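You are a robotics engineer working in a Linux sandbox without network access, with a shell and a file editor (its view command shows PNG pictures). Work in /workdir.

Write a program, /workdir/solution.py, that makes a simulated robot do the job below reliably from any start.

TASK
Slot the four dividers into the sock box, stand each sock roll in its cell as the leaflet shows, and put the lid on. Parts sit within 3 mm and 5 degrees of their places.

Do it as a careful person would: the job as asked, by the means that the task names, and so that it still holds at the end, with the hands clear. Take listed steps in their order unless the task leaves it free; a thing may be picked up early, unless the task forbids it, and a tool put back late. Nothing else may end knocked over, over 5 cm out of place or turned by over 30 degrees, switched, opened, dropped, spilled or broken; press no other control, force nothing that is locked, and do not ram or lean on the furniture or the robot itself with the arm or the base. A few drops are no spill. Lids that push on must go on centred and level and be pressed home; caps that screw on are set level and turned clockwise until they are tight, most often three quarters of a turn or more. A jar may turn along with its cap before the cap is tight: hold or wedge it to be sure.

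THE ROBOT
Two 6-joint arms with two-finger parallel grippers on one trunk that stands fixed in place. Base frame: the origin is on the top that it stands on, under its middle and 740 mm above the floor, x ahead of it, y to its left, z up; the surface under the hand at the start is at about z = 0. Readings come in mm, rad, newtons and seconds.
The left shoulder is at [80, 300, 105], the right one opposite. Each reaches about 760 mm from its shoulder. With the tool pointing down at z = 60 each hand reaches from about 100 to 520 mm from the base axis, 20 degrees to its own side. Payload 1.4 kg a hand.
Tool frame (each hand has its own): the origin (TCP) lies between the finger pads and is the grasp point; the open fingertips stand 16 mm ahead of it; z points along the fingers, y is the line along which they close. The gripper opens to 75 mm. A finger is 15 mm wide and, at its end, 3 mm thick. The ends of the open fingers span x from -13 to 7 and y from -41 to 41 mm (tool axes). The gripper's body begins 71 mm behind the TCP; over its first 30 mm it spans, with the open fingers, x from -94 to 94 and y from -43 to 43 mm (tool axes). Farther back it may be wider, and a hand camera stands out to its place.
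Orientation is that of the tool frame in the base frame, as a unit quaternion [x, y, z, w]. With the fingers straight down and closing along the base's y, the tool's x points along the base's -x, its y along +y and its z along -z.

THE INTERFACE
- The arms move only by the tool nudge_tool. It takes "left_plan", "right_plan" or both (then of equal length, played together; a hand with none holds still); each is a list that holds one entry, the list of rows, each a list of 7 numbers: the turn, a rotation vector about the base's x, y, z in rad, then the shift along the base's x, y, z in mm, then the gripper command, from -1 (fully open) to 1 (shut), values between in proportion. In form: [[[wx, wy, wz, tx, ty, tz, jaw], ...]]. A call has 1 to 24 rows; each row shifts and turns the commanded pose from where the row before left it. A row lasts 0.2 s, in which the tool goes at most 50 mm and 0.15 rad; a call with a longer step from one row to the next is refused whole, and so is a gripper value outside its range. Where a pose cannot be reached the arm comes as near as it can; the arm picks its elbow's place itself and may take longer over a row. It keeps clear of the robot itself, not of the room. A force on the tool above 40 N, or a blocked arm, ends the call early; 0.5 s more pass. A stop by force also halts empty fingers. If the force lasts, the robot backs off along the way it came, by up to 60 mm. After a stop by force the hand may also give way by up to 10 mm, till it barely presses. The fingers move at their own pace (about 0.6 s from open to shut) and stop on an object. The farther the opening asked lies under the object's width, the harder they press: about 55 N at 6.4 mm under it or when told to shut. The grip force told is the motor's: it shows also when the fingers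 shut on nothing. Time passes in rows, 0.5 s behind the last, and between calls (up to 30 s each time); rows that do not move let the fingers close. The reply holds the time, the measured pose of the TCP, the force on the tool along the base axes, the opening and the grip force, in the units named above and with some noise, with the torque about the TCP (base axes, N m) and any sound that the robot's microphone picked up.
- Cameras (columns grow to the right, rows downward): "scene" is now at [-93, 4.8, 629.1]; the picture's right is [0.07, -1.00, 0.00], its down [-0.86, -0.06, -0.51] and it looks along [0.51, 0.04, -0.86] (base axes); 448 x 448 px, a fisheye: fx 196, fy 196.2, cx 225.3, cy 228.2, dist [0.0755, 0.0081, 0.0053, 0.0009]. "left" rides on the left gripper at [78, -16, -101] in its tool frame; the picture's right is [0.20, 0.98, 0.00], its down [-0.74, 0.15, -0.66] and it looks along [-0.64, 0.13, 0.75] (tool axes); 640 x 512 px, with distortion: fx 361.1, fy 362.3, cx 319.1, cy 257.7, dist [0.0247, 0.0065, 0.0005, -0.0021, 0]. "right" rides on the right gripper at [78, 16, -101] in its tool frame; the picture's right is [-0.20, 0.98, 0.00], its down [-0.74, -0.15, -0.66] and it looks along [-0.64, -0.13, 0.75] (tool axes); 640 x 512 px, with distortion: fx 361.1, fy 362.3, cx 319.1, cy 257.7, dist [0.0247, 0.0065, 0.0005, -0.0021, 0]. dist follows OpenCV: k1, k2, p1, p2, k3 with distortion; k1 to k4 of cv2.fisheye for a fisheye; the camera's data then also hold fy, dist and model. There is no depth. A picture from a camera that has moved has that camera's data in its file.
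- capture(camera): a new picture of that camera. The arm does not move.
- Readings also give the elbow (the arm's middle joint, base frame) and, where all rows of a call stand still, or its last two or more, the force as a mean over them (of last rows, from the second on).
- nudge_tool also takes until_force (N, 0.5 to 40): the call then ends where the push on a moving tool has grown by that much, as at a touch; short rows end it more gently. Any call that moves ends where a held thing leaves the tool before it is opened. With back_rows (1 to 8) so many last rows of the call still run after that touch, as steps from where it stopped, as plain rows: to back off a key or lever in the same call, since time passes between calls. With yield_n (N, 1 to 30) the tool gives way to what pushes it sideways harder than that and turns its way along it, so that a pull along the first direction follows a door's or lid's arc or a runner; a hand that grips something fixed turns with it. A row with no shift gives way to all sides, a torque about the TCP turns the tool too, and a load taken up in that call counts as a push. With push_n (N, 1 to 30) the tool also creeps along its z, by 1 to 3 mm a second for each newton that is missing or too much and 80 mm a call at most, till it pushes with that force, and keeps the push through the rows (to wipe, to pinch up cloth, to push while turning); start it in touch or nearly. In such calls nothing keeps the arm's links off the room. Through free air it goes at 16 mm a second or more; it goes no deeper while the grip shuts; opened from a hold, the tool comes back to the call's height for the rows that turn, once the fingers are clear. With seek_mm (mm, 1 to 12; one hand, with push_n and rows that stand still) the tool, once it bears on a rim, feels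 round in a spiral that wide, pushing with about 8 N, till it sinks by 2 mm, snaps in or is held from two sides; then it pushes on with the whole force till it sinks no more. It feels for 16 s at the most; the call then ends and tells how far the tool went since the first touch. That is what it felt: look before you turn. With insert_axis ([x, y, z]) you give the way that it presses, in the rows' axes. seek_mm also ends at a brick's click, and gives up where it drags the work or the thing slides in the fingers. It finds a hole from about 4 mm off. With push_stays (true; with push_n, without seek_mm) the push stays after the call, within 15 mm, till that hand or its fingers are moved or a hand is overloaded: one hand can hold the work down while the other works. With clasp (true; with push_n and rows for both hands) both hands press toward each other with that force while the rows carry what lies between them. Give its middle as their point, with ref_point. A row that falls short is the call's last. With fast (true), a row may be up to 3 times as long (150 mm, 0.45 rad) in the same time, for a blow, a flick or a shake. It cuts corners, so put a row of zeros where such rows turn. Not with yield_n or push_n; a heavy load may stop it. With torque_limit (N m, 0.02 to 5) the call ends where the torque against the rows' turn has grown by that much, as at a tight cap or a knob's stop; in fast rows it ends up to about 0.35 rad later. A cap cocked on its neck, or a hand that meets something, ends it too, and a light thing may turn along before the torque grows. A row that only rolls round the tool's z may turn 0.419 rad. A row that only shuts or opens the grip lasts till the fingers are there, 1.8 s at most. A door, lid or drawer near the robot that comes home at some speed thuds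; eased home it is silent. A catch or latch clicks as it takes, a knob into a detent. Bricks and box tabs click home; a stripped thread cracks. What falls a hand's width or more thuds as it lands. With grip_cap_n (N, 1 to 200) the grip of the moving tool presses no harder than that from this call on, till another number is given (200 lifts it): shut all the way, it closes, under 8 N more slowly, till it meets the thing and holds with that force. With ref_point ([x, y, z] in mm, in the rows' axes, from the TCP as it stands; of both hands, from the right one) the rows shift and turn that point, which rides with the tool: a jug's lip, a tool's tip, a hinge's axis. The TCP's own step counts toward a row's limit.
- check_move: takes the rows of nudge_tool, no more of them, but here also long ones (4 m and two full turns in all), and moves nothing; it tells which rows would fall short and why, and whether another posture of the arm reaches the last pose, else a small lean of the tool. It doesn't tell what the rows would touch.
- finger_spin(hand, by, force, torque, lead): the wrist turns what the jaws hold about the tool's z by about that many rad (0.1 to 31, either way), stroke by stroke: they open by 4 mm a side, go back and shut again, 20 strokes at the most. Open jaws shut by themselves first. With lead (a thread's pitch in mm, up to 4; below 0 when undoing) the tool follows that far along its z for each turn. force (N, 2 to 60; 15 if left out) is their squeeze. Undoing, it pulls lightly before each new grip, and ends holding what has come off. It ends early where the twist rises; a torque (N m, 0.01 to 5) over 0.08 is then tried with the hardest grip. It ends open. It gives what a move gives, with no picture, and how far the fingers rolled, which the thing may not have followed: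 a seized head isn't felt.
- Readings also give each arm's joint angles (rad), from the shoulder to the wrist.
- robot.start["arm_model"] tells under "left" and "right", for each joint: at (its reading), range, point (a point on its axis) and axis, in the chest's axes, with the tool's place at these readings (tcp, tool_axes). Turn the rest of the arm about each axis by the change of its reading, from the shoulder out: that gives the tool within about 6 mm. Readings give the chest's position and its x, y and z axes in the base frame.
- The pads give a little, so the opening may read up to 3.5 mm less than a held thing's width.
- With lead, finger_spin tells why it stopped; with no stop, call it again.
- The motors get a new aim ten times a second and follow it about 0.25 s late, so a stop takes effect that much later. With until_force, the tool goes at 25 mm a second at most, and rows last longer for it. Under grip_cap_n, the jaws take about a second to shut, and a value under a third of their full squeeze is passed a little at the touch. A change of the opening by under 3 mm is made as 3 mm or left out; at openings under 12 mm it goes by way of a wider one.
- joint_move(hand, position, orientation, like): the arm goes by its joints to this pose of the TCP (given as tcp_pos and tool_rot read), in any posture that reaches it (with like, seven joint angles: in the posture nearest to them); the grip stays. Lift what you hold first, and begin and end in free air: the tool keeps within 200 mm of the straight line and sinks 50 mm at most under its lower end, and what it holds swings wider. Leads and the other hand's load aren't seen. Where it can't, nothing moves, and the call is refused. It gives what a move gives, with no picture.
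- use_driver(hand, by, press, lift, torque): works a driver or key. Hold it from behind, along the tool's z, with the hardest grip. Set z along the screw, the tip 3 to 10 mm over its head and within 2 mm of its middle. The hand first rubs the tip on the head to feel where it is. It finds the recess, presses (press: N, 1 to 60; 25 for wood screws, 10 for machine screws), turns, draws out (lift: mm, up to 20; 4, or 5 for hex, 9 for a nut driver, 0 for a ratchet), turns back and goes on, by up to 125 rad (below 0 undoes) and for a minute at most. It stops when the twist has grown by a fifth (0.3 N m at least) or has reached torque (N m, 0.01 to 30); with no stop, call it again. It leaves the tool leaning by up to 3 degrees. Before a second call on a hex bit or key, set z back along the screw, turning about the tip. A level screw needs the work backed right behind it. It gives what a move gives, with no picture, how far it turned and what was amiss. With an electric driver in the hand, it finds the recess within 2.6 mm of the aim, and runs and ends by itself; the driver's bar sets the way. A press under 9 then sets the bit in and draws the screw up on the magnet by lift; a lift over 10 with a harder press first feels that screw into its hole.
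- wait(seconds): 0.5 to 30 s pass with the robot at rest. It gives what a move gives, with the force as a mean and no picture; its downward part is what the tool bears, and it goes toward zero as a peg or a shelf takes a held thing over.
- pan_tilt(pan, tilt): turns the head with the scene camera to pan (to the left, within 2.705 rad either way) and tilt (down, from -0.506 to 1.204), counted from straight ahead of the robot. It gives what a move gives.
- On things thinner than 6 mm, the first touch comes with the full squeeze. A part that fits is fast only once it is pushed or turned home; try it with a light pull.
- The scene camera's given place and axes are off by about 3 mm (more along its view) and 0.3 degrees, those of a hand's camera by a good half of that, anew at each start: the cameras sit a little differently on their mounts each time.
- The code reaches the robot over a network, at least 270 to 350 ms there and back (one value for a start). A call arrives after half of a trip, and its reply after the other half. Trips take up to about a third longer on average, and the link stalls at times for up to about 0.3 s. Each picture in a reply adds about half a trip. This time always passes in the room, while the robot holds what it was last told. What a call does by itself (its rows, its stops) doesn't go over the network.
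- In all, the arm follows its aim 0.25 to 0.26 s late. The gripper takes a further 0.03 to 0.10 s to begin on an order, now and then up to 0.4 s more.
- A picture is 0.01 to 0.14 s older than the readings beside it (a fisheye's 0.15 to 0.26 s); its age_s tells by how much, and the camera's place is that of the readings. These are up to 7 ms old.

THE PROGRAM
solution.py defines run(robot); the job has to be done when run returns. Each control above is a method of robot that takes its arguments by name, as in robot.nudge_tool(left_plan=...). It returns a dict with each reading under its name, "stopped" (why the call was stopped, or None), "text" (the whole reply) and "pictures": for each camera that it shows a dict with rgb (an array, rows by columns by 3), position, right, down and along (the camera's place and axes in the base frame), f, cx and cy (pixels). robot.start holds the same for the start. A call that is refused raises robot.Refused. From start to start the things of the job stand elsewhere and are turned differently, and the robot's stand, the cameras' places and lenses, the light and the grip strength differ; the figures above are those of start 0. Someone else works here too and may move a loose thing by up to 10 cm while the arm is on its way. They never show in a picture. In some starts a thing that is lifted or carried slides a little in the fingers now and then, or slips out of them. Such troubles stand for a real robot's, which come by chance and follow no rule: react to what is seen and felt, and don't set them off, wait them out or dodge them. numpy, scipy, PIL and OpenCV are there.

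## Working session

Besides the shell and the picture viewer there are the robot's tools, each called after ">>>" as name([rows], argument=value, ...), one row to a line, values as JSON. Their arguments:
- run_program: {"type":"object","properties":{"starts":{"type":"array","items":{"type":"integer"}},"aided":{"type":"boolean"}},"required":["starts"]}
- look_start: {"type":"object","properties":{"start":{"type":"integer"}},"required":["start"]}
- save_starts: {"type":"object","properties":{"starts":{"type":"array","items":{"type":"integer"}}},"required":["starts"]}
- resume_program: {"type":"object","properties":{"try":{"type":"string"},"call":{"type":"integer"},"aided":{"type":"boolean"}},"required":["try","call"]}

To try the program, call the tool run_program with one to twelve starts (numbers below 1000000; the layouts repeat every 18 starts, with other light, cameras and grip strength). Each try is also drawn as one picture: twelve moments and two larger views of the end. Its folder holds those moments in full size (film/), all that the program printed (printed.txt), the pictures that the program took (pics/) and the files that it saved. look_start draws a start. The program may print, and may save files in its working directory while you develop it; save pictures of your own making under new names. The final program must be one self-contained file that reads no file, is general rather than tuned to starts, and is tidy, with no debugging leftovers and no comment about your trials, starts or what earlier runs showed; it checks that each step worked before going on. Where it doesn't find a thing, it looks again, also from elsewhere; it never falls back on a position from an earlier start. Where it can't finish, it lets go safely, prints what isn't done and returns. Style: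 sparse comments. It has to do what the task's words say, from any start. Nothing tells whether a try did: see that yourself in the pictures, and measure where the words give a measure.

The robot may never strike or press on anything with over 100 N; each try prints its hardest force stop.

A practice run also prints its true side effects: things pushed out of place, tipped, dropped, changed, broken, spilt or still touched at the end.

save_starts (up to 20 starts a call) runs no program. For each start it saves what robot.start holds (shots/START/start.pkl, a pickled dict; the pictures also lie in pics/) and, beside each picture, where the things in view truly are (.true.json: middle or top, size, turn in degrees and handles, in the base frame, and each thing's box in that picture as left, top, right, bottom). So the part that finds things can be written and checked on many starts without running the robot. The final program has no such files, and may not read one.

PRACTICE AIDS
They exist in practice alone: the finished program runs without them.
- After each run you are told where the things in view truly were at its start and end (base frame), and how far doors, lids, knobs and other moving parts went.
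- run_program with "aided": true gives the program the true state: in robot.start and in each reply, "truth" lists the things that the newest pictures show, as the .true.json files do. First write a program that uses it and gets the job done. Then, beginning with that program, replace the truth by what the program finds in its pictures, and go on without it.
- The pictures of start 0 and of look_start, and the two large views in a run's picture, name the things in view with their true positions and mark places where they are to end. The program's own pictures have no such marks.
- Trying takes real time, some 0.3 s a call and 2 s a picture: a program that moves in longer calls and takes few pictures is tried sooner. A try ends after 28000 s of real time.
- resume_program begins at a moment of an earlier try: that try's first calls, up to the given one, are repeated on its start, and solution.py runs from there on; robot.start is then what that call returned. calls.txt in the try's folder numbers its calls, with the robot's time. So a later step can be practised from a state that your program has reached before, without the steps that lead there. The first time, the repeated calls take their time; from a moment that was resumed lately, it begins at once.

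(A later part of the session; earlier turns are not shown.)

>>> run_program(starts=[169,170,171,172,173,174,175,176], aided=true)

```text
start 169: the program ran to its end; ended at 840 s after 386 calls; force stops 0; side effects: none; picture: runs/052_start169/film.png
truly, at the start (base frame, mm): long divider middle [262.0, 590.0, 32.0], turned -90.0 degrees; short divider middle [194.0, 590.0, 32.0], turned -90.0 degrees; long divider middle [309.0, 568.0, 32.0], turned -90.0 degrees; short divider middle [228.0, 590.0, 32.0], turned -90.0 degrees; black sock roll middle [413.0, 71.0, 32.0], turned 122.0 degrees; grey sock roll middle [378.0, -121.0, 32.0], turned -1.0 degrees; white sock roll middle [265.0, 67.0, 32.0], turned 8.0 degrees; blue sock roll middle [106.0, -84.0, 32.0], turned -15.0 degrees; green sock roll middle [272.0, -56.0, 32.0], turned 121.0 degrees; teal sock roll middle [119.0, 194.0, 32.0], turned -18.0 degrees; red sock roll middle [479.0, -24.0, 32.0], turned -8.0 degrees; yellow sock roll middle [86.0, 106.0, 32.0], turned 29.0 degrees; pink sock roll middle [491.0, 173.0, 32.0], turned 84.0 degrees; sock box lid middle [522.0, 713.0, 18.0], turned 158.0 degrees; sock box middle [325.0, 280.0, 40.0], turned -90.0 degrees; leaflet middle [674.0, 220.0, 133.0], turned -90.0 degrees
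truly, at the end (base frame, mm): long divider middle [363.0, 281.0, 30.0], turned -90.0 degrees; short divider middle [326.0, 237.0, 30.0], turned -180.0 degrees; long divider middle [289.0, 281.0, 30.0], turned -90.0 degrees; short divider middle [326.0, 324.0, 30.0], turned 180.0 degrees; black sock roll middle [413.0, 71.0, 32.0], turned 122.0 degrees; grey sock roll middle [378.0, -121.0, 32.0], turned -1.0 degrees; white sock roll middle [265.0, 67.0, 32.0], turned 8.0 degrees; blue sock roll middle [106.0, -84.0, 32.0], turned -15.0 degrees; green sock roll middle [272.0, -56.0, 32.0], turned 121.0 degrees; teal sock roll middle [119.0, 194.0, 32.0], turned -18.0 degrees; red sock roll middle [479.0, -24.0, 32.0], turned -8.0 degrees; yellow sock roll middle [85.0, 106.0, 32.0], turned 29.0 degrees; pink sock roll middle [491.0, 173.0, 32.0], turned 84.0 degrees; sock box lid middle [522.0, 713.0, 18.0], turned 158.0 degrees
Setback: forced drop
Setback: the long divider is not in the fingers
Setback: forced drop
checked 4 calls 386

start 170: the program ran to its end; ended at 1110 s after 490 calls; force stops 0; side effects: none; picture: runs/052_start170/film.png
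truly, at the start (base frame, mm): long divider middle [338.0, 477.0, 24.0], turned -84.0 degrees; short divider middle [194.0, 490.0, 32.0], turned -90.0 degrees; long divider middle [296.0, 490.0, 32.0], turned -90.0 degrees; short divider middle [228.0, 490.0, 32.0], turned -90.0 degrees; black sock roll middle [336.0, -89.0, 32.0], turned 112.0 degrees; grey sock roll middle [95.0, -78.0, 32.0], turned 36.0 degrees; white sock roll middle [442.0, -179.0, 32.0], turned -41.0 degrees; blue sock roll middle [357.0, -320.0, 32.0], turned -75.0 degrees; green sock roll middle [345.0, -240.0, 32.0], turned 34.0 degrees; teal sock roll middle [515.0, 141.0, 32.0], turned 160.0 degrees; red sock roll middle [515.0, -17.0, 32.0], turned -106.0 degrees; yellow sock roll middle [306.0, -9.0, 32.0], turned -104.0 degrees; pink sock roll middle [143.0, 84.0, 32.0], turned 154.0 degrees; sock box lid middle [550.0, 552.0, 18.0], turned 140.0 degrees; sock box middle [325.0, 180.0, 40.0], turned -90.0 degrees; leaflet middle [675.0, 129.0, 133.0], turned -91.0 degrees
truly, at the end (base frame, mm): long divider middle [288.0, 181.0, 30.0], turned 90.0 degrees; short divider middle [325.0, 137.0, 30.0], turned 180.0 degrees; long divider middle [362.0, 181.0, 30.0], turned 90.0 degrees; short divider middle [326.0, 225.0, 30.0], turned 180.0 degrees; black sock roll middle [336.0, -89.0, 32.0], turned 112.0 degrees; grey sock roll middle [95.0, -78.0, 32.0], turned 36.0 degrees; white sock roll middle [442.0, -179.0, 32.0], turned -41.0 degrees; blue sock roll middle [357.0, -320.0, 32.0], turned -75.0 degrees; green sock roll middle [345.0, -240.0, 32.0], turned 34.0 degrees; teal sock roll middle [515.0, 141.0, 32.0], turned 160.0 degrees; red sock roll middle [515.0, -17.0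, 32.0], turned -106.0 degrees; yellow sock roll middle [306.0, -9.0, 32.0], turned -104.0 degrees; pink sock roll middle [143.0, 84.0, 32.0], turned 154.0 degrees; sock box lid middle [550.0, 552.0, 18.0], turned 140.0 degrees
Setback: forced drop
Setback: the long divider is not in the fingers
Setback: the long divider is not in the fingers
Setback: the long divider is not where it was
Setback: forced drop
Setback: the short divider is not in the fingers
checked 4 calls 490

start 171: the program ran to its end; ended at 828 s after 346 calls; force stops 0; side effects: none; picture: runs/052_start171/film.png
truly, at the start (base frame, mm): long divider middle [157.0, 593.0, 24.0], turned -84.0 degrees; short divider middle [194.0, 590.0, 32.0], turned -90.0 degrees; long divider middle [296.0, 589.0, 32.0], turned -90.0 degrees; short divider middle [228.0, 590.0, 32.0], turned -90.0 degrees; black sock roll middle [338.0, -117.0, 32.0], turned 106.0 degrees; grey sock roll middle [256.0, -130.0, 32.0], turned -34.0 degrees; white sock roll middle [483.0, -50.0, 32.0], turned -110.0 degrees; blue sock roll middle [191.0, -43.0, 32.0], turned 16.0 degrees; green sock roll middle [391.0, -8.0, 32.0], turned -48.0 degrees; teal sock roll middle [347.0, 85.0, 32.0], turned 108.0 degrees; red sock roll middle [167.0, 89.0, 32.0], turned -54.0 degrees; yellow sock roll middle [370.0, -226.0, 32.0], turned 24.0 degrees; pink sock roll middle [504.0, 179.0, 32.0], turned -148.0 degrees; sock box lid middle [459.0, 595.0, 18.0], turned -83.0 degrees; sock box middle [325.0, 280.0, 40.0], turned -90.0 degrees; leaflet middle [675.0, 159.0, 133.0], turned -88.0 degrees
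truly, at the end (base frame, mm): long divider middle [289.0, 281.0, 30.0], turned -91.0 degrees; short divider middle [326.0, 326.0, 30.0], turned 180.0 degrees; long divider middle [363.0, 281.0, 30.0], turned -91.0 degrees; short divider middle [325.0, 238.0, 30.0], turned 180.0 degrees; black sock roll middle [338.0, -117.0, 32.0], turned 106.0 degrees; grey sock roll middle [256.0, -130.0, 32.0], turned -34.0 degrees; white sock roll middle [483.0, -50.0, 32.0], turned -110.0 degrees; blue sock roll middle [191.0, -43.0, 32.0], turned 16.0 degrees; green sock roll middle [391.0, -8.0, 32.0], turned -48.0 degrees; teal sock roll middle [347.0, 85.0, 32.0], turned 108.0 degrees; red sock roll middle [167.0, 89.0, 32.0], turned -54.0 degrees; yellow sock roll middle [370.0, -226.0, 32.0], turned 24.0 degrees; pink sock roll middle [504.0, 179.0, 32.0], turned -148.0 degrees; sock box lid middle [459.0, 595.0, 18.0], turned -83.0 degrees
Setback: forced drop
Setback: forced drop
Setback: the short divider has fallen and is not seen
Setback: the short divider has fallen and is not seen
Setback: the short divider does not lie as it seemed
checked 4 calls 346

start 172: the program ran to its end; ended at 965 s after 401 calls; force stops 0; side effects: none; picture: runs/052_start172/film.png
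truly, at the start (base frame, mm): long divider middle [330.0, 601.0, 24.0], turned -84.0 degrees; short divider middle [194.0, 590.0, 32.0], turned -90.0 degrees; long divider middle [296.0, 590.0, 32.0], turned -90.0 degrees; short divider middle [228.0, 590.0, 32.0], turned -90.0 degrees; black sock roll middle [172.0, 91.0, 32.0], turned 50.0 degrees; grey sock roll middle [272.0, -90.0, 32.0], turned 95.0 degrees; white sock roll middle [435.0, -2.0, 32.0], turned 104.0 degrees; blue sock roll middle [200.0, -3.0, 32.0], turned -44.0 degrees; green sock roll middle [348.0, -252.0, 32.0], turned 132.0 degrees; teal sock roll middle [332.0, 36.0, 32.0], turned 160.0 degrees; red sock roll middle [497.0, 181.0, 32.0], turned -23.0 degrees; yellow sock roll middle [474.0, -131.0, 32.0], turned -42.0 degrees; pink sock roll middle [63.0, -155.0, 32.0], turned 103.0 degrees; sock box lid middle [536.0, 694.0, 18.0], turned 162.0 degrees; sock box middle [325.0, 280.0, 40.0], turned -90.0 degrees; leaflet middle [675.0, 229.0, 133.0], turned -88.0 degrees
truly, at the end (base frame, mm): long divider middle [297.0, 301.0, 30.0], turned 87.0 degrees; short divider middle [329.0, 178.0, 54.0], turned 176.0 degrees; long divider middle [371.0, 295.0, 30.0], turned -93.0 degrees; short divider middle [228.0, 590.0, 32.0], turned -90.0 degrees; black sock roll middle [172.0, 91.0, 32.0], turned 50.0 degrees; grey sock roll middle [272.0, -90.0, 32.0], turned 95.0 degrees; white sock roll middle [435.0, -2.0, 32.0], turned 104.0 degrees; blue sock roll middle [200.0, -3.0, 32.0], turned -44.0 degrees; green sock roll middle [348.0, -252.0, 32.0], turned 132.0 degrees; teal sock roll middle [332.0, 36.0, 32.0], turned 160.0 degrees; red sock roll middle [535.0, 104.0, 32.0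], turned -23.0 degrees; yellow sock roll middle [474.0, -131.0, 32.0], turned -42.0 degrees; pink sock roll middle [63.0, -155.0, 32.0], turned 103.0 degrees; sock box lid middle [536.0, 694.0, 18.0], turned 162.0 degrees
Setback: forced drop
Setback: the long divider is not where it was
Setback: forced drop
Setback: the short divider is not in the fingers
Setback: the short divider is not in the fingers
Setback: the short divider has fallen and is not seen
Setback: the short divider has fallen and is not seen
Setback: the short divider has fallen and is not seen
Setback: the short divider has fallen and is not seen
Setback: the short divider has fallen and is not seen
GIVEN UP 2
checked 2 calls 401

start 173: the program ran to its end; ended at 889 s after 397 calls; force stops 0; side effects: none; picture: runs/052_start173/film.png
truly, at the start (base frame, mm): long divider middle [346.0, 539.0, 24.0], turned -84.0 degrees; short divider middle [194.0, 540.0, 32.0], turned -90.0 degrees; long divider middle [296.0, 540.0, 32.0], turned -90.0 degrees; short divider middle [228.0, 540.0, 32.0], turned -90.0 degrees; black sock roll middle [185.0, 2.0, 32.0], turned 30.0 degrees; grey sock roll middle [143.0, 143.0, 32.0], turned 52.0 degrees; white sock roll middle [492.0, 205.0, 32.0], turned 101.0 degrees; blue sock roll middle [276.0, 24.0, 32.0], turned -54.0 degrees; green sock roll middle [426.0, -205.0, 32.0], turned 54.0 degrees; teal sock roll middle [264.0, -136.0, 32.0], turned 127.0 degrees; red sock roll middle [127.0, -218.0, 32.0], turned -57.0 degrees; yellow sock roll middle [86.0, -90.0, 32.0], turned -78.0 degrees; pink sock roll middle [425.0, -120.0, 32.0], turned 94.0 degrees; sock box lid middle [524.0, 545.0, 18.0], turned 85.0 degrees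; sock box middle [325.0, 230.0, 40.0], turned -90.0 degrees; leaflet middle [659.0, 146.0, 133.0], turned -90.0 degrees
truly, at the end (base frame, mm): long divider middle [288.0, 231.0, 30.0], turned -90.0 degrees; short divider middle [325.0, 186.0, 30.0], turned 0.0 degrees; long divider middle [362.0, 230.0, 30.0], turned 90.0 degrees; short divider middle [326.0, 274.0, 30.0], turned 180.0 degrees; black sock roll middle [185.0, 2.0, 32.0], turned 30.0 degrees; grey sock roll middle [143.0, 143.0, 32.0], turned 52.0 degrees; white sock roll middle [492.0, 205.0, 32.0], turned 101.0 degrees; blue sock roll middle [278.0, 27.0, 32.0], turned -54.0 degrees; green sock roll middle [426.0, -205.0, 32.0], turned 54.0 degrees; teal sock roll middle [264.0, -136.0, 32.0], turned 127.0 degrees; red sock roll middle [127.0, -218.0, 32.0], turned -57.0 degrees; yellow sock roll middle [86.0, -90.0, 32.0], turned -78.0 degrees; pink sock roll middle [425.0, -120.0, 32.0], turned 94.0 degrees; sock box lid middle [524.0, 545.0, 18.0], turned 85.0 degrees
Setback: forced drop
Setback: forced drop
checked 4 calls 397

start 174: the program ran to its end; ended at 659 s after 300 calls; force stops 0; side effects: none; picture: runs/052_start174/film.png
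truly, at the start (base frame, mm): long divider middle [262.0, 490.0, 32.0], turned -90.0 degrees; short divider middle [194.0, 490.0, 32.0], turned -90.0 degrees; long divider middle [157.0, 491.0, 24.0], turned -92.0 degrees; short divider middle [228.0, 490.0, 32.0], turned -90.0 degrees; black sock roll middle [293.0, -5.0, 32.0], turned 154.0 degrees; grey sock roll middle [362.0, -195.0, 32.0], turned -162.0 degrees; white sock roll middle [464.0, 2.0, 32.0], turned 94.0 degrees; blue sock roll middle [386.0, -300.0, 32.0], turned -34.0 degrees; green sock roll middle [521.0, -259.0, 32.0], turned -139.0 degrees; teal sock roll middle [246.0, -116.0, 32.0], turned 81.0 degrees; red sock roll middle [498.0, 267.0, 32.0], turned 111.0 degrees; yellow sock roll middle [329.0, -96.0, 32.0], turned -103.0 degrees; pink sock roll middle [494.0, -117.0, 32.0], turned -122.0 degrees; sock box lid middle [590.0, 507.0, 18.0], turned 84.0 degrees; sock box middle [325.0, 180.0, 40.0], turned -90.0 degrees; leaflet middle [674.0, 120.0, 133.0], turned -90.0 degrees
truly, at the end (base frame, mm): long divider middle [288.0, 181.0, 30.0], turned 90.0 degrees; short divider middle [325.0, 137.0, 30.0], turned 0.0 degrees; long divider middle [362.0, 181.0, 30.0], turned 90.0 degrees; short divider middle [326.0, 225.0, 30.0], turned -180.0 degrees; black sock roll middle [293.0, -5.0, 32.0], turned 154.0 degrees; grey sock roll middle [362.0, -195.0, 32.0], turned -162.0 degrees; white sock roll middle [464.0, 2.0, 32.0], turned 94.0 degrees; blue sock roll middle [386.0, -300.0, 32.0], turned -34.0 degrees; green sock roll middle [521.0, -259.0, 32.0], turned -139.0 degrees; teal sock roll middle [246.0, -116.0, 32.0], turned 81.0 degrees; red sock roll middle [498.0, 267.0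, 32.0], turned 111.0 degrees; yellow sock roll middle [329.0, -96.0, 32.0], turned -103.0 degrees; pink sock roll middle [494.0, -117.0, 32.0], turned -122.0 degrees; sock box lid middle [590.0, 507.0, 18.0], turned 84.0 degrees
Setback: forced drop
Setback: forced drop
checked 4 calls 300

start 175: the program ran to its end; ended at 674 s after 320 calls; force stops 0; side effects: none; picture: runs/052_start175/film.png
truly, at the start (base frame, mm): long divider middle [138.0, 542.0, 24.0], turned -95.0 degrees; short divider middle [194.0, 590.0, 32.0], turned -90.0 degrees; long divider middle [334.0, 623.0, 24.0], turned -84.0 degrees; short divider middle [228.0, 590.0, 32.0], turned -90.0 degrees; black sock roll middle [237.0, -58.0, 32.0], turned -150.0 degrees; grey sock roll middle [111.0, -71.0, 32.0], turned 86.0 degrees; white sock roll middle [446.0, 74.0, 32.0], turned -89.0 degrees; blue sock roll middle [360.0, -131.0, 32.0], turned 72.0 degrees; green sock roll middle [581.0, -108.0, 32.0], turned -8.0 degrees; teal sock roll middle [212.0, 85.0, 32.0], turned 91.0 degrees; red sock roll middle [492.0, 152.0, 32.0], turned 2.0 degrees; yellow sock roll middle [328.0, 50.0, 32.0], turned 86.0 degrees; pink sock roll middle [490.0, -241.0, 32.0], turned 104.0 degrees; sock box lid middle [578.0, 638.0, 18.0], turned -139.0 degrees; sock box middle [325.0, 280.0, 40.0], turned -90.0 degrees; leaflet middle [648.0, 196.0, 133.0], turned -91.0 degrees
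truly, at the end (base frame, mm): long divider middle [362.0, 281.0, 30.0], turned -90.0 degrees; short divider middle [325.0, 237.0, 30.0], turned 180.0 degrees; long divider middle [288.0, 281.0, 30.0], turned -90.0 degrees; short divider middle [326.0, 326.0, 30.0], turned -180.0 degrees; black sock roll middle [237.0, -58.0, 32.0], turned -150.0 degrees; grey sock roll middle [111.0, -71.0, 32.0], turned 86.0 degrees; white sock roll middle [446.0, 74.0, 32.0], turned -89.0 degrees; blue sock roll middle [360.0, -131.0, 32.0], turned 72.0 degrees; green sock roll middle [581.0, -108.0, 32.0], turned -8.0 degrees; teal sock roll middle [212.0, 85.0, 32.0], turned 91.0 degrees; red sock roll middle [492.0, 152.0, 32.0], turned 2.0 degrees; yellow sock roll middle [328.0, 50.0, 32.0], turned 86.0 degrees; pink sock roll middle [490.0, -241.0, 32.0], turned 104.0 degrees; sock box lid middle [578.0, 638.0, 18.0], turned -139.0 degrees
Setback: forced drop
Setback: forced drop
checked 4 calls 320

start 176: the program ran to its end; ended at 1022 s after 429 calls; force stops 0; side effects: none; picture: runs/052_start176/film.png
truly, at the start (base frame, mm): long divider middle [262.0, 540.0, 32.0], turned -90.0 degrees; short divider middle [194.0, 540.0, 32.0], turned -90.0 degrees; long divider middle [304.0, 535.0, 32.0], turned -85.0 degrees; short divider middle [228.0, 540.0, 32.0], turned -90.0 degrees; black sock roll middle [76.0, -110.0, 32.0], turned -137.0 degrees; grey sock roll middle [108.0, 81.0, 32.0], turned 9.0 degrees; white sock roll middle [369.0, -121.0, 32.0], turned 33.0 degrees; blue sock roll middle [201.0, 4.0, 32.0], turned -144.0 degrees; green sock roll middle [487.0, -216.0, 32.0], turned -130.0 degrees; teal sock roll middle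 [387.0, -12.0, 32.0], turned -133.0 degrees; red sock roll middle [503.0, 192.0, 32.0], turned -5.0 degrees; yellow sock roll middle [204.0, -86.0, 32.0], turned -48.0 degrees; pink sock roll middle [482.0, 115.0, 32.0], turned 87.0 degrees; sock box lid middle [517.0, 628.0, 18.0], turned 34.0 degrees; sock box middle [325.0, 230.0, 40.0], turned -90.0 degrees; leaflet middle [660.0, 157.0, 133.0], turned -87.0 degrees
truly, at the end (base frame, mm): long divider middle [362.0, 231.0, 30.0], turned -90.0 degrees; short divider middle [326.0, 186.0, 30.0], turned 0.0 degrees; long divider middle [288.0, 231.0, 30.0], turned 90.0 degrees; short divider middle [326.0, 275.0, 30.0], turned 180.0 degrees; black sock roll middle [76.0, -110.0, 32.0], turned -137.0 degrees; grey sock roll middle [108.0, 81.0, 32.0], turned 9.0 degrees; white sock roll middle [369.0, -121.0, 32.0], turned 33.0 degrees; blue sock roll middle [201.0, 4.0, 32.0], turned -144.0 degrees; green sock roll middle [487.0, -216.0, 32.0], turned -130.0 degrees; teal sock roll middle [387.0, -12.0, 32.0], turned -133.0 degrees; red sock roll middle [503.0, 192.0, 32.0], turned -5.0 degrees; yellow sock roll middle [204.0, -86.0, 32.0], turned -48.0 degrees; pink sock roll middle [482.0, 115.0, 32.0], turned 87.0 degrees; sock box lid middle [517.0, 628.0, 18.0], turned 34.0 degrees
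Setback: forced drop
Setback: the long divider has fallen and is not seen
Setback: the long divider does not lie as it seemed
Setback: forced drop
Setback: the short divider has fallen and is not seen
Setback: the short divider is not in the fingers
Setback: the short divider has fallen and is not seen
checked 4 calls 429
```

```bash
cd /workdir && cp -r src old/src_052 && for s in 172 169 170 176 171; do echo "== $s"; grep -h "DROP\|TRACE\|TROUBLE" runs/052_start$s/log.txt | sed 's/attempt:[0-9]*.assemble:[0-9]*//; /forced drop/d' | cut -c1-200; done
```

```text
== 172
DROP 35 long divider slot:1463/lift:1364 w 0.0 step 10 [302.3 589.7  79.3]
TRACE 52 long divider from [302.4 589.7   0. ] 90 to [281.  596.6  25.4] yaw 90.8 tilt 87.2 true [([330.0, 601.0, 24.0], -84.0, 0), ([273.0, 595.0, 26.0], -89.0, 90)] cpu 9.3
TROUBLE 151 Trouble('the long divider is not where it was') /take:1317/locate:1299
TRACE 169 long divider from [335.2 603.6   0. ] 96 to [354.  603.8   2. ] yaw 96.8 tilt 93.6 true [([347.0, 603.0, 2.0], -83.0, 90), ([362.0, 280.0, 30.0], -90.0, 0)] cpu 8.5
DROP 267 short divider slot:1465 w 0.0 step 20 [268.6 112.4 109.9]
TRACE 278 short divider from [268.7 112.3   0. ] -41 to [331.2 181.7  74.7] yaw -17.4 tilt 51.6 true [([325.0, 181.0, 74.0], 163.0, 52), ([228.0, 590.0, 32.0], -90.0, 0)] cpu 7.8
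TROUBLE 301 Trouble('the short divider is not in the fingers') /stand_up:1551/take_lying:1518/close:1340
TRACE 313 short divider from [333.2 181.1  50.5] 163 to [329.1 176.6  72.6] yaw -9.4 tilt 32.2 true [([325.0, 178.0, 72.0], 171.0, 33), ([228.0, 590.0, 32.0], -90.0, 0)] cpu 7.7
TROUBLE 341 Trouble('the short divider is not in the fingers') /stand_up:1551/take_lying:1518/close:1340
TRACE 353 short divider from [329.6 176.5  47.7] 171 to [329.9 176.5  71.7] yaw 170.5 tilt 0.7 true [([329.0, 178.0, 54.0], 176.0, 0), ([228.0, 590.0, 32.0], -90.0, 0)] cpu 8.5
TROUBLE 353 Trouble('the short divider has fallen and is not seen') /trace:1707
TRACE 364 short divider from [329.6 176.5  47.7] 171 to [329.9 176.5  71.7] yaw 170.5 tilt 0.7 true [([329.0, 178.0, 54.0], 176.0, 0), ([228.0, 590.0, 32.0], -90.0, 0)] cpu 8.3
TROUBLE 364 Trouble('the short divider has fallen and is not seen') /trace:1707
TRACE 375 short divider from [329.6 176.5  47.7] 171 to [329.9 176.5  71.7] yaw 170.5 tilt 0.7 true [([329.0, 178.0, 54.0], 176.0, 0), ([228.0, 590.0, 32.0], -90.0, 0)] cpu 7.0
TROUBLE 375 Trouble('the short divider has fallen and is not seen') /trace:1707
TRACE 386 short divider from [329.6 176.5  47.7] 171 to [329.9 176.5  71.7] yaw 170.5 tilt 0.7 true [([329.0, 178.0, 54.0], 176.0, 0), ([228.0, 590.0, 32.0], -90.0, 0)] cpu 8.5
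TROUBLE 386 Trouble('the short divider has fallen and is not seen') /trace:1707
TRACE 397 short divider from [329.6 176.5  47.7] 171 to [329.9 176.5  71.7] yaw 170.5 tilt 0.7 true [([329.0, 178.0, 54.0], 176.0, 0), ([228.0, 590.0, 32.0], -90.0, 0)] cpu 8.3
TROUBLE 397 Trouble('the short divider has fallen and is not seen') /trace:1707
== 169
DROP 36 long divider slot:1465 w 0.0 step 14 [391.  232.1 159.3]
TRACE 47 long divider from [391.1 232.1   0. ] -41 to [384.4 230.   58.5] yaw -40.3 tilt 102.2 true [([386.0, 222.0, 59.0], 139.0, 106), ([309.0, 568.0, 32.0], -90.0, 0)] cpu 9.1
TROUBLE 79 Trouble('the long divider is not in the fingers') /stand_up:1551/take_lying:1518/close:1340
TRACE 90 long divider from [376.8 233.7  80.5] 139 to [372.4 224.6  55.7] yaw -44.9 tilt 90.2 true [([373.0, 217.0, 56.0], 135.0, 94), ([309.0, 568.0, 32.0], -90.0, 0)] cpu 8.5
DROP 240 short divider slot:1465 w 0.0 step 19 [177.1  63.3  94.6]
TRACE 258 short divider from [177.1  63.3   0. ] -65 to [171.1  61.9   1.6] yaw -64.1 tilt 93.9 true [([174.0, 55.0, 2.0], 116.0, 90), ([228.0, 590.0, 32.0], -90.0, 0)] cpu 8.1
== 170
DROP 35 long divider slot:1465 w 0.0 step 16 [365.8 421.4 112.1]
TRACE 45 long divider from [365.9 421.4   0. ] 55 to [354.9 467.8   5.3] yaw 92.8 tilt 85.7 true [([356.0, 479.0, 2.0], -82.0, 90), ([345.0, 459.0, 6.0], -87.0, 90)] cpu 9.1
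TROUBLE 75 Trouble('the long divider is not in the fingers') /stand_up:1551/take_lying:1518/close:1340
TRACE 85 long divider from [375.  470.7   8.9] -87 to [351.6 468.1   5.6] yaw 93.1 tilt 86.9 true [([356.0, 479.0, 2.0], -82.0, 90), ([345.0, 459.0, 6.0], -87.0, 90)] cpu 8.6
TROUBLE 104 Trouble('the long divider is not in the fingers') /stand_up:1551/take_lying:1518/close:1340
TRACE 114 long divider from [374.6 470.3   9.4] -87 to [352.7 467.9   5.3] yaw 92.9 tilt 85.6 true [([356.0, 479.0, 2.0], -82.0, 90), ([345.0, 459.0, 6.0], -87.0, 90)] cpu 8.8
TROUBLE 203 Trouble('the long divider is not where it was') /take:1317/locate:1299
TRACE 221 long divider from [343.3 485.3   0. ] 96 to [361.6 489.    1.5] yaw 98.1 tilt 94.0 true [([354.0, 479.0, 2.0], -82.0, 90), ([362.0, 181.0, 30.0], 90.0, 0)] cpu 8.6
DROP 314 short divider slot:1463/lift:1364 w 0.0 step 3 [199.5 495.1  85.5]
TRACE 331 short divider from [199.4 495.1   0. ] 90 to [164.7 493.9   7.6] yaw 89.8 tilt 99.2 true [([158.0, 485.0, 6.0], -90.0, 100), ([228.0, 490.0, 32.0], -90.0, 0)] cpu 6.6
TROUBLE 348 Trouble('the short divider is not in the fingers') /stand_up:1551/take_lying:1518/close:1340
TRACE 358 short divider from [187.  493.1   9.7] 90 to [157.4 497.2   4.7] yaw 84.6 tilt 97.7 true [([151.0, 487.0, 6.0], -95.0, 97), ([228.0, 490.0, 32.0], -90.0, 0)] cpu 7.7
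== 176
DROP 38 long divider slot:1465 w 0.0 step 15 [302.1  72.5 140.3]
TRACE 49 long divider from [302.1  72.5   0. ] -79 to [302.1  72.5  24. ] yaw -79.0 tilt 0.0 true [([339.0, 143.0, 61.0], 122.0, 78), ([304.0, 535.0, 32.0], -85.0, 0)] cpu 9.8
TROUBLE 49 Trouble('the long divider has fallen and is not seen') /trace:1707
TRACE 60 long divider from [302.1  72.5   0. ] -79 to [338.9 118.7  76. ] yaw 176.9 tilt 56.8 true [([339.0, 143.0, 61.0], 122.0, 78), ([304.0, 535.0, 32.0], -85.0, 0)] cpu 8.7
TROUBLE 74 Trouble('the long divider does not lie as it seemed') /stand_up:1551/take_lying:1501
TRACE 85 long divider from [335.3 138.5  62.9] 177 to [339.5 154.5  61.4] yaw -57.1 tilt 77.5 true [([339.0, 143.0, 61.0], 122.0, 78), ([304.0, 535.0, 32.0], -85.0, 0)] cpu 7.9
DROP 244 short divider slot:1465 w 0.0 step 22 [260.3 493.  110.9]
TRACE 261 short divider from [260.3 493.    0. ] 70 to [260.3 493.   24. ] yaw 70.3 tilt 0.0 true [([159.0, 539.0, 6.0], -91.0, 100), ([228.0, 540.0, 32.0], -90.0, 0)] cpu 8.6
TROUBLE 261 Trouble('the short divider has fallen and is not seen') /trace:1707
TRACE 270 short divider from [260.3 493.    0. ] 70 to [157.5 549.7   6.8] yaw 89.3 tilt 100.0 true [([159.0, 539.0, 6.0], -91.0, 100), ([228.0, 540.0, 32.0], -90.0, 0)] cpu 8.1
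TROUBLE 288 Trouble('the short divider is not in the fingers') /stand_up:1551/take_lying:1518/close:1340
TRACE 298 short divider from [180.9 548.9  10.8] -90 to [157.2 549.    6.6] yaw -90.4 tilt 100.1 true [([139.0, 537.0, 2.0], -86.0, 90), ([228.0, 540.0, 32.0], -90.0, 0)] cpu 7.9
TROUBLE 298 Trouble('the short divider has fallen and is not seen') /trace:1707
TRACE 307 short divider from [180.9 548.9  10.8] -90 to [137.6 549.    0.5] yaw 94.7 tilt 88.2 true [([139.0, 537.0, 2.0], -86.0, 90), ([228.0, 540.0, 32.0], -90.0, 0)] cpu 7.9
== 171
DROP 38 long divider slot:1468 w 0.0 step 34 [361.9 288.8  95.5]
TRACE 49 long divider from [361.9 288.9   0. ] 75 to [315.2 243.5  49.8] yaw 60.1 tilt 95.9 true [([157.0, 593.0, 24.0], -84.0, 0), ([313.0, 234.0, 51.0], -121.0, 100)] cpu 8.3
DROP 208 short divider slot:1465 w 0.0 step 30 [370.9 168.6 174.7]
TRACE 219 short divider from [370.8 168.7   0. ] -18 to [370.8 168.7  24. ] yaw -18.5 tilt 0.0 true [([194.0, 590.0, 32.0], -90.0, 0), ([377.0, 247.0, 86.0], -174.0, 19)] cpu 7.2
TROUBLE 219 Trouble('the short divider has fallen and is not seen') /trace:1707
TRACE 230 short divider from [370.8 168.7   0. ] -18 to [370.8 168.7  24. ] yaw -18.5 tilt 0.0 true [([194.0, 590.0, 32.0], -90.0, 0), ([377.0, 247.0, 86.0], -174.0, 19)] cpu 8.2
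TROUBLE 230 Trouble('the short divider has fallen and is not seen') /trace:1707
TRACE 241 short divider from [370.8 168.7   0. ] -18 to [456.6 207.2  59.3] yaw -24.8 tilt 44.3 true [([194.0, 590.0, 32.0], -90.0, 0), ([377.0, 247.0, 86.0], -174.0, 19)] cpu 8.8
TROUBLE 243 Trouble('the short divider does not lie as it seemed') /stand_up:1551/take_lying:1501
TRACE 254 short divider from [444.1 196.   42.1] -25 to [376.7 257.4  84.5] yaw 6.7 tilt 19.2 true [([194.0, 590.0, 32.0], -90.0, 0), ([377.0, 247.0, 86.0], -174.0, 19)] cpu 8.3
```

```bash
cd /workdir && echo "dict(steps=[0,1,2,3], drops=[1,3], rows=(30,70))" > dev/opt.txt
```

```text
(no output)
```

>>> run_program(starts=[177,178,179,180,181,182,183,184], aided=true)

```text
start 177: the program ran to its end; ended at 1051 s after 469 calls; force stops 0; side effects: none; picture: runs/053_start177/film.png
truly, at the start (base frame, mm): long divider middle [157.0, 405.0, 24.0], turned -86.0 degrees; short divider middle [194.0, 390.0, 32.0], turned -90.0 degrees; long divider middle [336.0, 369.0, 24.0], turned -91.0 degrees; short divider middle [228.0, 390.0, 32.0], turned -90.0 degrees; black sock roll middle [296.0, -205.0, 32.0], turned -151.0 degrees; grey sock roll middle [606.0, -298.0, 32.0], turned 142.0 degrees; white sock roll middle [316.0, -321.0, 32.0], turned 142.0 degrees; blue sock roll middle [460.0, -338.0, 32.0], turned 119.0 degrees; green sock roll middle [460.0, -131.0, 32.0], turned 101.0 degrees; teal sock roll middle [243.0, -108.0, 32.0], turned 99.0 degrees; red sock roll middle [503.0, 113.0, 32.0], turned 26.0 degrees; yellow sock roll middle [26.0, -136.0, 32.0], turned 26.0 degrees; pink sock roll middle [159.0, 70.0, 32.0], turned 161.0 degrees; sock box lid middle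 [527.0, 430.0, 18.0], turned 100.0 degrees; sock box middle [325.0, 80.0, 40.0], turned -90.0 degrees; leaflet middle [674.0, 20.0, 133.0], turned -90.0 degrees
truly, at the end (base frame, mm): long divider middle [290.0, 79.0, 30.0], turned 91.0 degrees; short divider middle [327.0, 123.0, 30.0], turned -179.0 degrees; long divider middle [364.0, 80.0, 30.0], turned 91.0 degrees; short divider middle [328.0, 36.0, 30.0], turned -180.0 degrees; black sock roll middle [296.0, -205.0, 32.0], turned -151.0 degrees; grey sock roll middle [606.0, -298.0, 32.0], turned 142.0 degrees; white sock roll middle [316.0, -321.0, 32.0], turned 142.0 degrees; blue sock roll middle [460.0, -338.0, 32.0], turned 119.0 degrees; green sock roll middle [460.0, -131.0, 32.0], turned 101.0 degrees; teal sock roll middle [243.0, -108.0, 32.0], turned 99.0 degrees; red sock roll middle [503.0, 113.0, 32.0], turned 26.0 degrees; yellow sock roll middle [26.0, -136.0, 32.0], turned 26.0 degrees; pink sock roll middle [159.0, 73.0, 32.0], turned 161.0 degrees; sock box lid middle [527.0, 430.0, 18.0], turned 100.0 degrees
Setback: forced drop
Setback: forced drop
Setback: left arm stopped: stopped in row 4 (left hand): the held thing left the tool; the commanded pose is now the measured one
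Setback: the short divider is not in the fingers
Setback: the short divider has fallen and is not seen
Setback: the short divider has fallen and is not seen
checked 4 calls 469

start 178: the program ran to its end; ended at 3124 s after 1512 calls; force stops 0; side effects: none; picture: runs/053_start178/film.png
truly, at the start (base frame, mm): long divider middle [532.0, 444.0, 32.0], turned -135.0 degrees; short divider middle [484.0, 492.0, 32.0], turned -135.0 degrees; long divider middle [613.0, 428.0, 24.0], turned -119.0 degrees; short divider middle [508.0, 468.0, 32.0], turned -135.0 degrees; black sock roll middle [108.0, 87.0, 32.0], turned -92.0 degrees; grey sock roll middle [-61.0, -71.0, 32.0], turned -18.0 degrees; white sock roll middle [288.0, -30.0, 32.0], turned 155.0 degrees; blue sock roll middle [364.0, -90.0, 32.0], turned -143.0 degrees; green sock roll middle [221.0, -79.0, 32.0], turned 65.0 degrees; teal sock roll middle [201.0, -198.0, 32.0], turned 18.0 degrees; red sock roll middle [565.0, 136.0, 32.0], turned -159.0 degrees; yellow sock roll middle [20.0, 169.0, 32.0], turned 74.0 degrees; pink sock roll middle [123.0, -160.0, 32.0], turned 179.0 degrees; sock box lid middle [783.0, 250.0, 18.0], turned -20.0 degrees; leaflet middle [498.0, -181.0, 133.0], turned -134.0 degrees; sock box middle [357.0, 180.0, 40.0], turned -135.0 degrees
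truly, at the end (base frame, mm): long divider middle [385.0, 154.0, 30.0], turned -135.0 degrees; short divider middle [327.0, 149.0, 30.0], turned 135.0 degrees; long divider middle [333.0, 207.0, 30.0], turned -135.0 degrees; short divider middle [507.0, 465.0, 41.0], turned -135.0 degrees; black sock roll middle [108.0, 87.0, 32.0], turned -92.0 degrees; grey sock roll middle [-61.0, -71.0, 32.0], turned -18.0 degrees; white sock roll middle [288.0, -30.0, 32.0], turned 155.0 degrees; blue sock roll middle [364.0, -90.0, 32.0], turned -143.0 degrees; green sock roll middle [221.0, -79.0, 32.0], turned 65.0 degrees; teal sock roll middle [201.0, -198.0, 32.0], turned 18.0 degrees; red sock roll middle [565.0, 136.0, 32.0], turned -159.0 degrees; yellow sock roll middle [20.0, 169.0, 32.0], turned 74.0 degrees; pink sock roll middle [123.0, -160.0, 32.0], turned 179.0 degrees; sock box lid middle [783.0, 250.0, 18.0], turned -20.0 degrees
Setback: left arm stopped: stopped in row 2 (left hand): the held thing left the tool; the commanded pose is now the measured one
Setback: forced drop
Setback: forced drop
Setback: the short divider does not go into its place
Setback: the short divider does not go into its place
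Setback: the short divider does not go into its place
Setback: the short divider does not go into its place
Setback: the short divider does not go into its place
Setback: the short divider is not where it was
Setback: the short divider has fallen and is not seen
GIVEN UP 3
checked 3 calls 1512

start 179: the program ran to its end; ended at 734 s after 356 calls; force stops 0; side effects: none; picture: runs/053_start179/film.png
truly, at the start (base frame, mm): long divider middle [262.0, 580.0, 32.0], turned -90.0 degrees; short divider middle [194.0, 590.0, 32.0], turned -90.0 degrees; long divider middle [327.0, 594.0, 24.0], turned -91.0 degrees; short divider middle [228.0, 590.0, 32.0], turned -90.0 degrees; black sock roll middle [296.0, -39.0, 32.0], turned -79.0 degrees; grey sock roll middle [218.0, -90.0, 32.0], turned 119.0 degrees; white sock roll middle [502.0, 199.0, 32.0], turned -99.0 degrees; blue sock roll middle [370.0, -199.0, 32.0], turned -148.0 degrees; green sock roll middle [493.0, -82.0, 32.0], turned -79.0 degrees; teal sock roll middle [267.0, 93.0, 32.0], turned 153.0 degrees; red sock roll middle [385.0, 24.0, 32.0], turned -103.0 degrees; yellow sock roll middle [145.0, 239.0, 32.0], turned 23.0 degrees; pink sock roll middle [80.0, 97.0, 32.0], turned -115.0 degrees; sock box lid middle [490.0, 688.0, 18.0], turned -83.0 degrees; sock box middle [325.0, 280.0, 40.0], turned -90.0 degrees; leaflet middle [667.0, 194.0, 133.0], turned -92.0 degrees
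truly, at the end (base frame, mm): long divider middle [289.0, 280.0, 30.0], turned -90.0 degrees; short divider middle [325.0, 236.0, 30.0], turned 180.0 degrees; long divider middle [363.0, 280.0, 30.0], turned -90.0 degrees; short divider middle [326.0, 324.0, 30.0], turned 180.0 degrees; black sock roll middle [296.0, -39.0, 32.0], turned -79.0 degrees; grey sock roll middle [218.0, -90.0, 32.0], turned 119.0 degrees; white sock roll middle [502.0, 199.0, 32.0], turned -99.0 degrees; blue sock roll middle [370.0, -199.0, 32.0], turned -148.0 degrees; green sock roll middle [493.0, -82.0, 32.0], turned -79.0 degrees; teal sock roll middle [267.0, 93.0, 32.0], turned 153.0 degrees; red sock roll middle [385.0, 24.0, 32.0], turned -103.0 degrees; yellow sock roll middle [145.0, 239.0, 32.0], turned 23.0 degrees; pink sock roll middle [80.0, 97.0, 32.0], turned -115.0 degrees; sock box lid middle [490.0, 688.0, 18.0], turned -83.0 degrees
Setback: forced drop
Setback: forced drop
checked 4 calls 356

start 180: the program ran to its end; ended at 646 s after 311 calls; force stops 0; side effects: none; picture: runs/053_start180/film.png
truly, at the start (base frame, mm): long divider middle [343.0, 561.0, 24.0], turned -97.0 degrees; short divider middle [194.0, 590.0, 32.0], turned -90.0 degrees; long divider middle [308.0, 587.0, 32.0], turned -90.0 degrees; short divider middle [228.0, 590.0, 32.0], turned -90.0 degrees; black sock roll middle [381.0, -106.0, 32.0], turned 164.0 degrees; grey sock roll middle [108.0, -95.0, 32.0], turned -12.0 degrees; white sock roll middle [511.0, 271.0, 32.0], turned 48.0 degrees; blue sock roll middle [340.0, 82.0, 32.0], turned 107.0 degrees; green sock roll middle [481.0, 101.0, 32.0], turned -173.0 degrees; teal sock roll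 middle [128.0, 141.0, 32.0], turned 153.0 degrees; red sock roll middle [331.0, -13.0, 32.0], turned 38.0 degrees; yellow sock roll middle [529.0, -90.0, 32.0], turned 135.0 degrees; pink sock roll middle [442.0, -182.0, 32.0], turned -91.0 degrees; sock box lid middle [552.0, 682.0, 18.0], turned -12.0 degrees; sock box middle [325.0, 280.0, 40.0], turned -90.0 degrees; leaflet middle [670.0, 206.0, 133.0], turned -92.0 degrees
truly, at the end (base frame, mm): long divider middle [288.0, 281.0, 30.0], turned -90.0 degrees; short divider middle [325.0, 237.0, 30.0], turned -180.0 degrees; long divider middle [362.0, 280.0, 30.0], turned 90.0 degrees; short divider middle [326.0, 324.0, 30.0], turned 180.0 degrees; black sock roll middle [381.0, -106.0, 32.0], turned 164.0 degrees; grey sock roll middle [108.0, -95.0, 32.0], turned -12.0 degrees; white sock roll middle [511.0, 271.0, 32.0], turned 48.0 degrees; blue sock roll middle [340.0, 82.0, 32.0], turned 107.0 degrees; green sock roll middle [481.0, 101.0, 32.0], turned -173.0 degrees; teal sock roll middle [128.0, 141.0, 32.0], turned 153.0 degrees; red sock roll middle [331.0, -13.0, 32.0], turned 38.0 degrees; yellow sock roll middle [529.0, -90.0, 32.0], turned 135.0 degrees; pink sock roll middle [442.0, -182.0, 32.0], turned -91.0 degrees; sock box lid middle [552.0, 682.0, 18.0], turned -12.0 degrees
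Setback: left arm stopped: stopped in row 6 (left hand): the held thing left the tool; the commanded pose is now the measured one
Setback: forced drop
Setback: forced drop
checked 4 calls 311

start 181: the program ran to its end; ended at 700 s after 312 calls; force stops 0; side effects: none; picture: runs/053_start181/film.png
truly, at the start (base frame, mm): long divider middle [324.0, 433.0, 24.0], turned -89.0 degrees; short divider middle [194.0, 390.0, 32.0], turned -90.0 degrees; long divider middle [296.0, 390.0, 32.0], turned -90.0 degrees; short divider middle [228.0, 390.0, 32.0], turned -90.0 degrees; black sock roll middle [116.0, -93.0, 32.0], turned 47.0 degrees; grey sock roll middle [119.0, 73.0, 32.0], turned 40.0 degrees; white sock roll middle [563.0, -268.0, 32.0], turned 83.0 degrees; green sock roll middle [276.0, -404.0, 32.0], turned 30.0 degrees; teal sock roll middle [507.0, 100.0, 32.0], turned 170.0 degrees; red sock roll middle [455.0, -216.0, 32.0], turned -162.0 degrees; yellow sock roll middle [357.0, -210.0, 32.0], turned 72.0 degrees; pink sock roll middle [349.0, -117.0, 32.0], turned -59.0 degrees; sock box lid middle [481.0, 429.0, 18.0], turned -91.0 degrees; sock box middle [325.0, 80.0, 40.0], turned -90.0 degrees; leaflet middle [678.0, 22.0, 133.0], turned -90.0 degrees
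truly, at the end (base frame, mm): long divider middle [288.0, 79.0, 30.0], turned 90.0 degrees; short divider middle [324.0, 122.0, 30.0], turned -180.0 degrees; long divider middle [362.0, 79.0, 30.0], turned 90.0 degrees; short divider middle [325.0, 35.0, 30.0], turned -180.0 degrees; black sock roll middle [116.0, -93.0, 32.0], turned 47.0 degrees; grey sock roll middle [119.0, 73.0, 32.0], turned 40.0 degrees; white sock roll middle [563.0, -268.0, 32.0], turned 83.0 degrees; blue sock roll middle [194.0, -439.0, 32.0], turned -82.0 degrees; green sock roll middle [276.0, -404.0, 32.0], turned 30.0 degrees; teal sock roll middle [507.0, 100.0, 32.0], turned 170.0 degrees; red sock roll middle [455.0, -216.0, 32.0], turned -162.0 degrees; yellow sock roll middle [357.0, -210.0, 32.0], turned 72.0 degrees; pink sock roll middle [349.0, -117.0, 32.0], turned -59.0 degrees; sock box lid middle [481.0, 429.0, 18.0], turned -91.0 degrees
Setback: forced drop
Setback: the long divider does not lie as it seemed
Setback: forced drop
checked 4 calls 312

start 182: the program ran to its end; ended at 595 s after 285 calls; force stops 0; side effects: none; picture: runs/053_start182/film.png
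truly, at the start (base frame, mm): long divider middle [329.0, 642.0, 24.0], turned -87.0 degrees; short divider middle [194.0, 590.0, 32.0], turned -90.0 degrees; long divider middle [296.0, 590.0, 32.0], turned -90.0 degrees; short divider middle [228.0, 590.0, 32.0], turned -90.0 degrees; black sock roll middle [126.0, 54.0, 32.0], turned 146.0 degrees; grey sock roll middle [48.0, -146.0, 32.0], turned 95.0 degrees; white sock roll middle [360.0, 61.0, 32.0], turned 29.0 degrees; blue sock roll middle [440.0, -52.0, 32.0], turned -151.0 degrees; green sock roll middle [454.0, 94.0, 32.0], turned 84.0 degrees; teal sock roll middle [488.0, 24.0, 32.0], turned -102.0 degrees; red sock roll middle [283.0, -167.0, 32.0], turned 86.0 degrees; yellow sock roll middle [114.0, 172.0, 32.0], turned -163.0 degrees; pink sock roll middle [452.0, -188.0, 32.0], turned 161.0 degrees; sock box lid middle [498.0, 611.0, 18.0], turned 85.0 degrees; sock box middle [325.0, 280.0, 40.0], turned -90.0 degrees; leaflet middle [665.0, 238.0, 133.0], turned -90.0 degrees
truly, at the end (base frame, mm): long divider middle [288.0, 280.0, 30.0], turned -90.0 degrees; short divider middle [325.0, 236.0, 30.0], turned -180.0 degrees; long divider middle [362.0, 280.0, 30.0], turned 90.0 degrees; short divider middle [324.0, 324.0, 30.0], turned -180.0 degrees; black sock roll middle [126.0, 54.0, 32.0], turned 146.0 degrees; grey sock roll middle [48.0, -146.0, 32.0], turned 95.0 degrees; white sock roll middle [360.0, 61.0, 32.0], turned 29.0 degrees; blue sock roll middle [440.0, -52.0, 32.0], turned -151.0 degrees; green sock roll middle [454.0, 94.0, 32.0], turned 84.0 degrees; teal sock roll middle [488.0, 24.0, 32.0], turned -102.0 degrees; red sock roll middle [283.0, -167.0, 32.0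], turned 86.0 degrees; yellow sock roll middle [114.0, 172.0, 32.0], turned -163.0 degrees; pink sock roll middle [452.0, -188.0, 32.0], turned 161.0 degrees; sock box lid middle [498.0, 611.0, 18.0], turned 85.0 degrees
Setback: forced drop
Setback: forced drop
checked 4 calls 285

start 183: the program ran to its end; ended at 761 s after 331 calls; force stops 0; side effects: none; picture: runs/053_start183/film.png
truly, at the start (base frame, mm): long divider middle [169.0, 473.0, 24.0], turned -90.0 degrees; short divider middle [194.0, 490.0, 32.0], turned -90.0 degrees; long divider middle [347.0, 468.0, 24.0], turned -99.0 degrees; short divider middle [228.0, 490.0, 32.0], turned -90.0 degrees; black sock roll middle [142.0, -233.0, 32.0], turned 60.0 degrees; grey sock roll middle [340.0, -40.0, 32.0], turned -101.0 degrees; white sock roll middle [313.0, -194.0, 32.0], turned 42.0 degrees; blue sock roll middle [100.0, -55.0, 32.0], turned 4.0 degrees; green sock roll middle [467.0, -193.0, 32.0], turned 29.0 degrees; teal sock roll middle [432.0, -93.0, 32.0], turned 108.0 degrees; red sock roll middle [275.0, -359.0, 32.0], turned -62.0 degrees; yellow sock roll middle [143.0, 26.0, 32.0], turned -142.0 degrees; pink sock roll middle [249.0, -66.0, 32.0], turned 58.0 degrees; sock box lid middle [568.0, 528.0, 18.0], turned -112.0 degrees; sock box middle [325.0, 180.0, 40.0], turned -90.0 degrees; leaflet middle [659.0, 101.0, 133.0], turned -89.0 degrees
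truly, at the end (base frame, mm): long divider middle [288.0, 179.0, 30.0], turned 90.0 degrees; short divider middle [325.0, 136.0, 30.0], turned 180.0 degrees; long divider middle [362.0, 180.0, 30.0], turned 90.0 degrees; short divider middle [324.0, 223.0, 30.0], turned 0.0 degrees; black sock roll middle [142.0, -233.0, 32.0], turned 60.0 degrees; grey sock roll middle [340.0, -40.0, 32.0], turned -101.0 degrees; white sock roll middle [313.0, -194.0, 32.0], turned 42.0 degrees; blue sock roll middle [100.0, -55.0, 32.0], turned 4.0 degrees; green sock roll middle [467.0, -193.0, 32.0], turned 29.0 degrees; teal sock roll middle [432.0, -93.0, 32.0], turned 108.0 degrees; red sock roll middle [275.0, -359.0, 32.0], turned -62.0 degrees; yellow sock roll middle [143.0, 26.0, 32.0], turned -142.0 degrees; pink sock roll middle [249.0, -66.0, 32.0], turned 58.0 degrees; sock box lid middle [568.0, 528.0, 18.0], turned -112.0 degrees
Setback: forced drop
Setback: forced drop
checked 4 calls 331

start 184: the program ran to its end; ended at 1259 s after 570 calls; force stops 0; side effects: none; picture: runs/053_start184/film.png
truly, at the start (base frame, mm): long divider middle [351.0, 619.0, 24.0], turned -94.0 degrees; short divider middle [194.0, 590.0, 32.0], turned -90.0 degrees; long divider middle [316.0, 610.0, 24.0], turned -88.0 degrees; short divider middle [228.0, 590.0, 32.0], turned -90.0 degrees; black sock roll middle [95.0, -62.0, 32.0], turned 21.0 degrees; grey sock roll middle [527.0, -201.0, 32.0], turned 95.0 degrees; white sock roll middle [313.0, -228.0, 32.0], turned 100.0 degrees; blue sock roll middle [132.0, 126.0, 32.0], turned -169.0 degrees; green sock roll middle [363.0, 11.0, 32.0], turned 179.0 degrees; teal sock roll middle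 [526.0, -89.0, 32.0], turned 45.0 degrees; red sock roll middle [494.0, 232.0, 32.0], turned -177.0 degrees; yellow sock roll middle [199.0, -17.0, 32.0], turned -94.0 degrees; pink sock roll middle [290.0, 53.0, 32.0], turned -39.0 degrees; sock box lid middle [550.0, 676.0, 18.0], turned -71.0 degrees; sock box middle [325.0, 280.0, 40.0], turned -90.0 degrees; leaflet middle [654.0, 217.0, 133.0], turned -88.0 degrees
truly, at the end (base frame, mm): long divider middle [288.0, 277.0, 30.0], turned -89.0 degrees; short divider middle [325.0, 234.0, 30.0], turned -178.0 degrees; long divider middle [362.0, 279.0, 30.0], turned 91.0 degrees; short divider middle [222.0, 585.0, 48.0], turned -89.0 degrees; black sock roll middle [95.0, -62.0, 32.0], turned 21.0 degrees; grey sock roll middle [527.0, -201.0, 32.0], turned 95.0 degrees; white sock roll middle [313.0, -228.0, 32.0], turned 100.0 degrees; blue sock roll middle [132.0, 126.0, 32.0], turned -169.0 degrees; green sock roll middle [363.0, 11.0, 32.0], turned 179.0 degrees; teal sock roll middle [526.0, -89.0, 32.0], turned 45.0 degrees; red sock roll middle [494.0, 232.0, 32.0], turned -177.0 degrees; yellow sock roll middle [199.0, -17.0, 32.0], turned -94.0 degrees; pink sock roll middle [290.0, 53.0, 32.0], turned -39.0 degrees; sock box lid middle [550.0, 676.0, 18.0], turned -71.0 degrees
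Setback: forced drop
Setback: forced drop
Setback: the short divider does not lie as it seemed
Setback: the short divider has fallen and is not seen
Setback: the short divider is not in the fingers
Setback: the short divider is not in the fingers
Setback: the short divider has fallen and is not seen
Setback: the short divider is not in the fingers
Setback: the short divider does not go into its place
GIVEN UP 3
checked 3 calls 570
```

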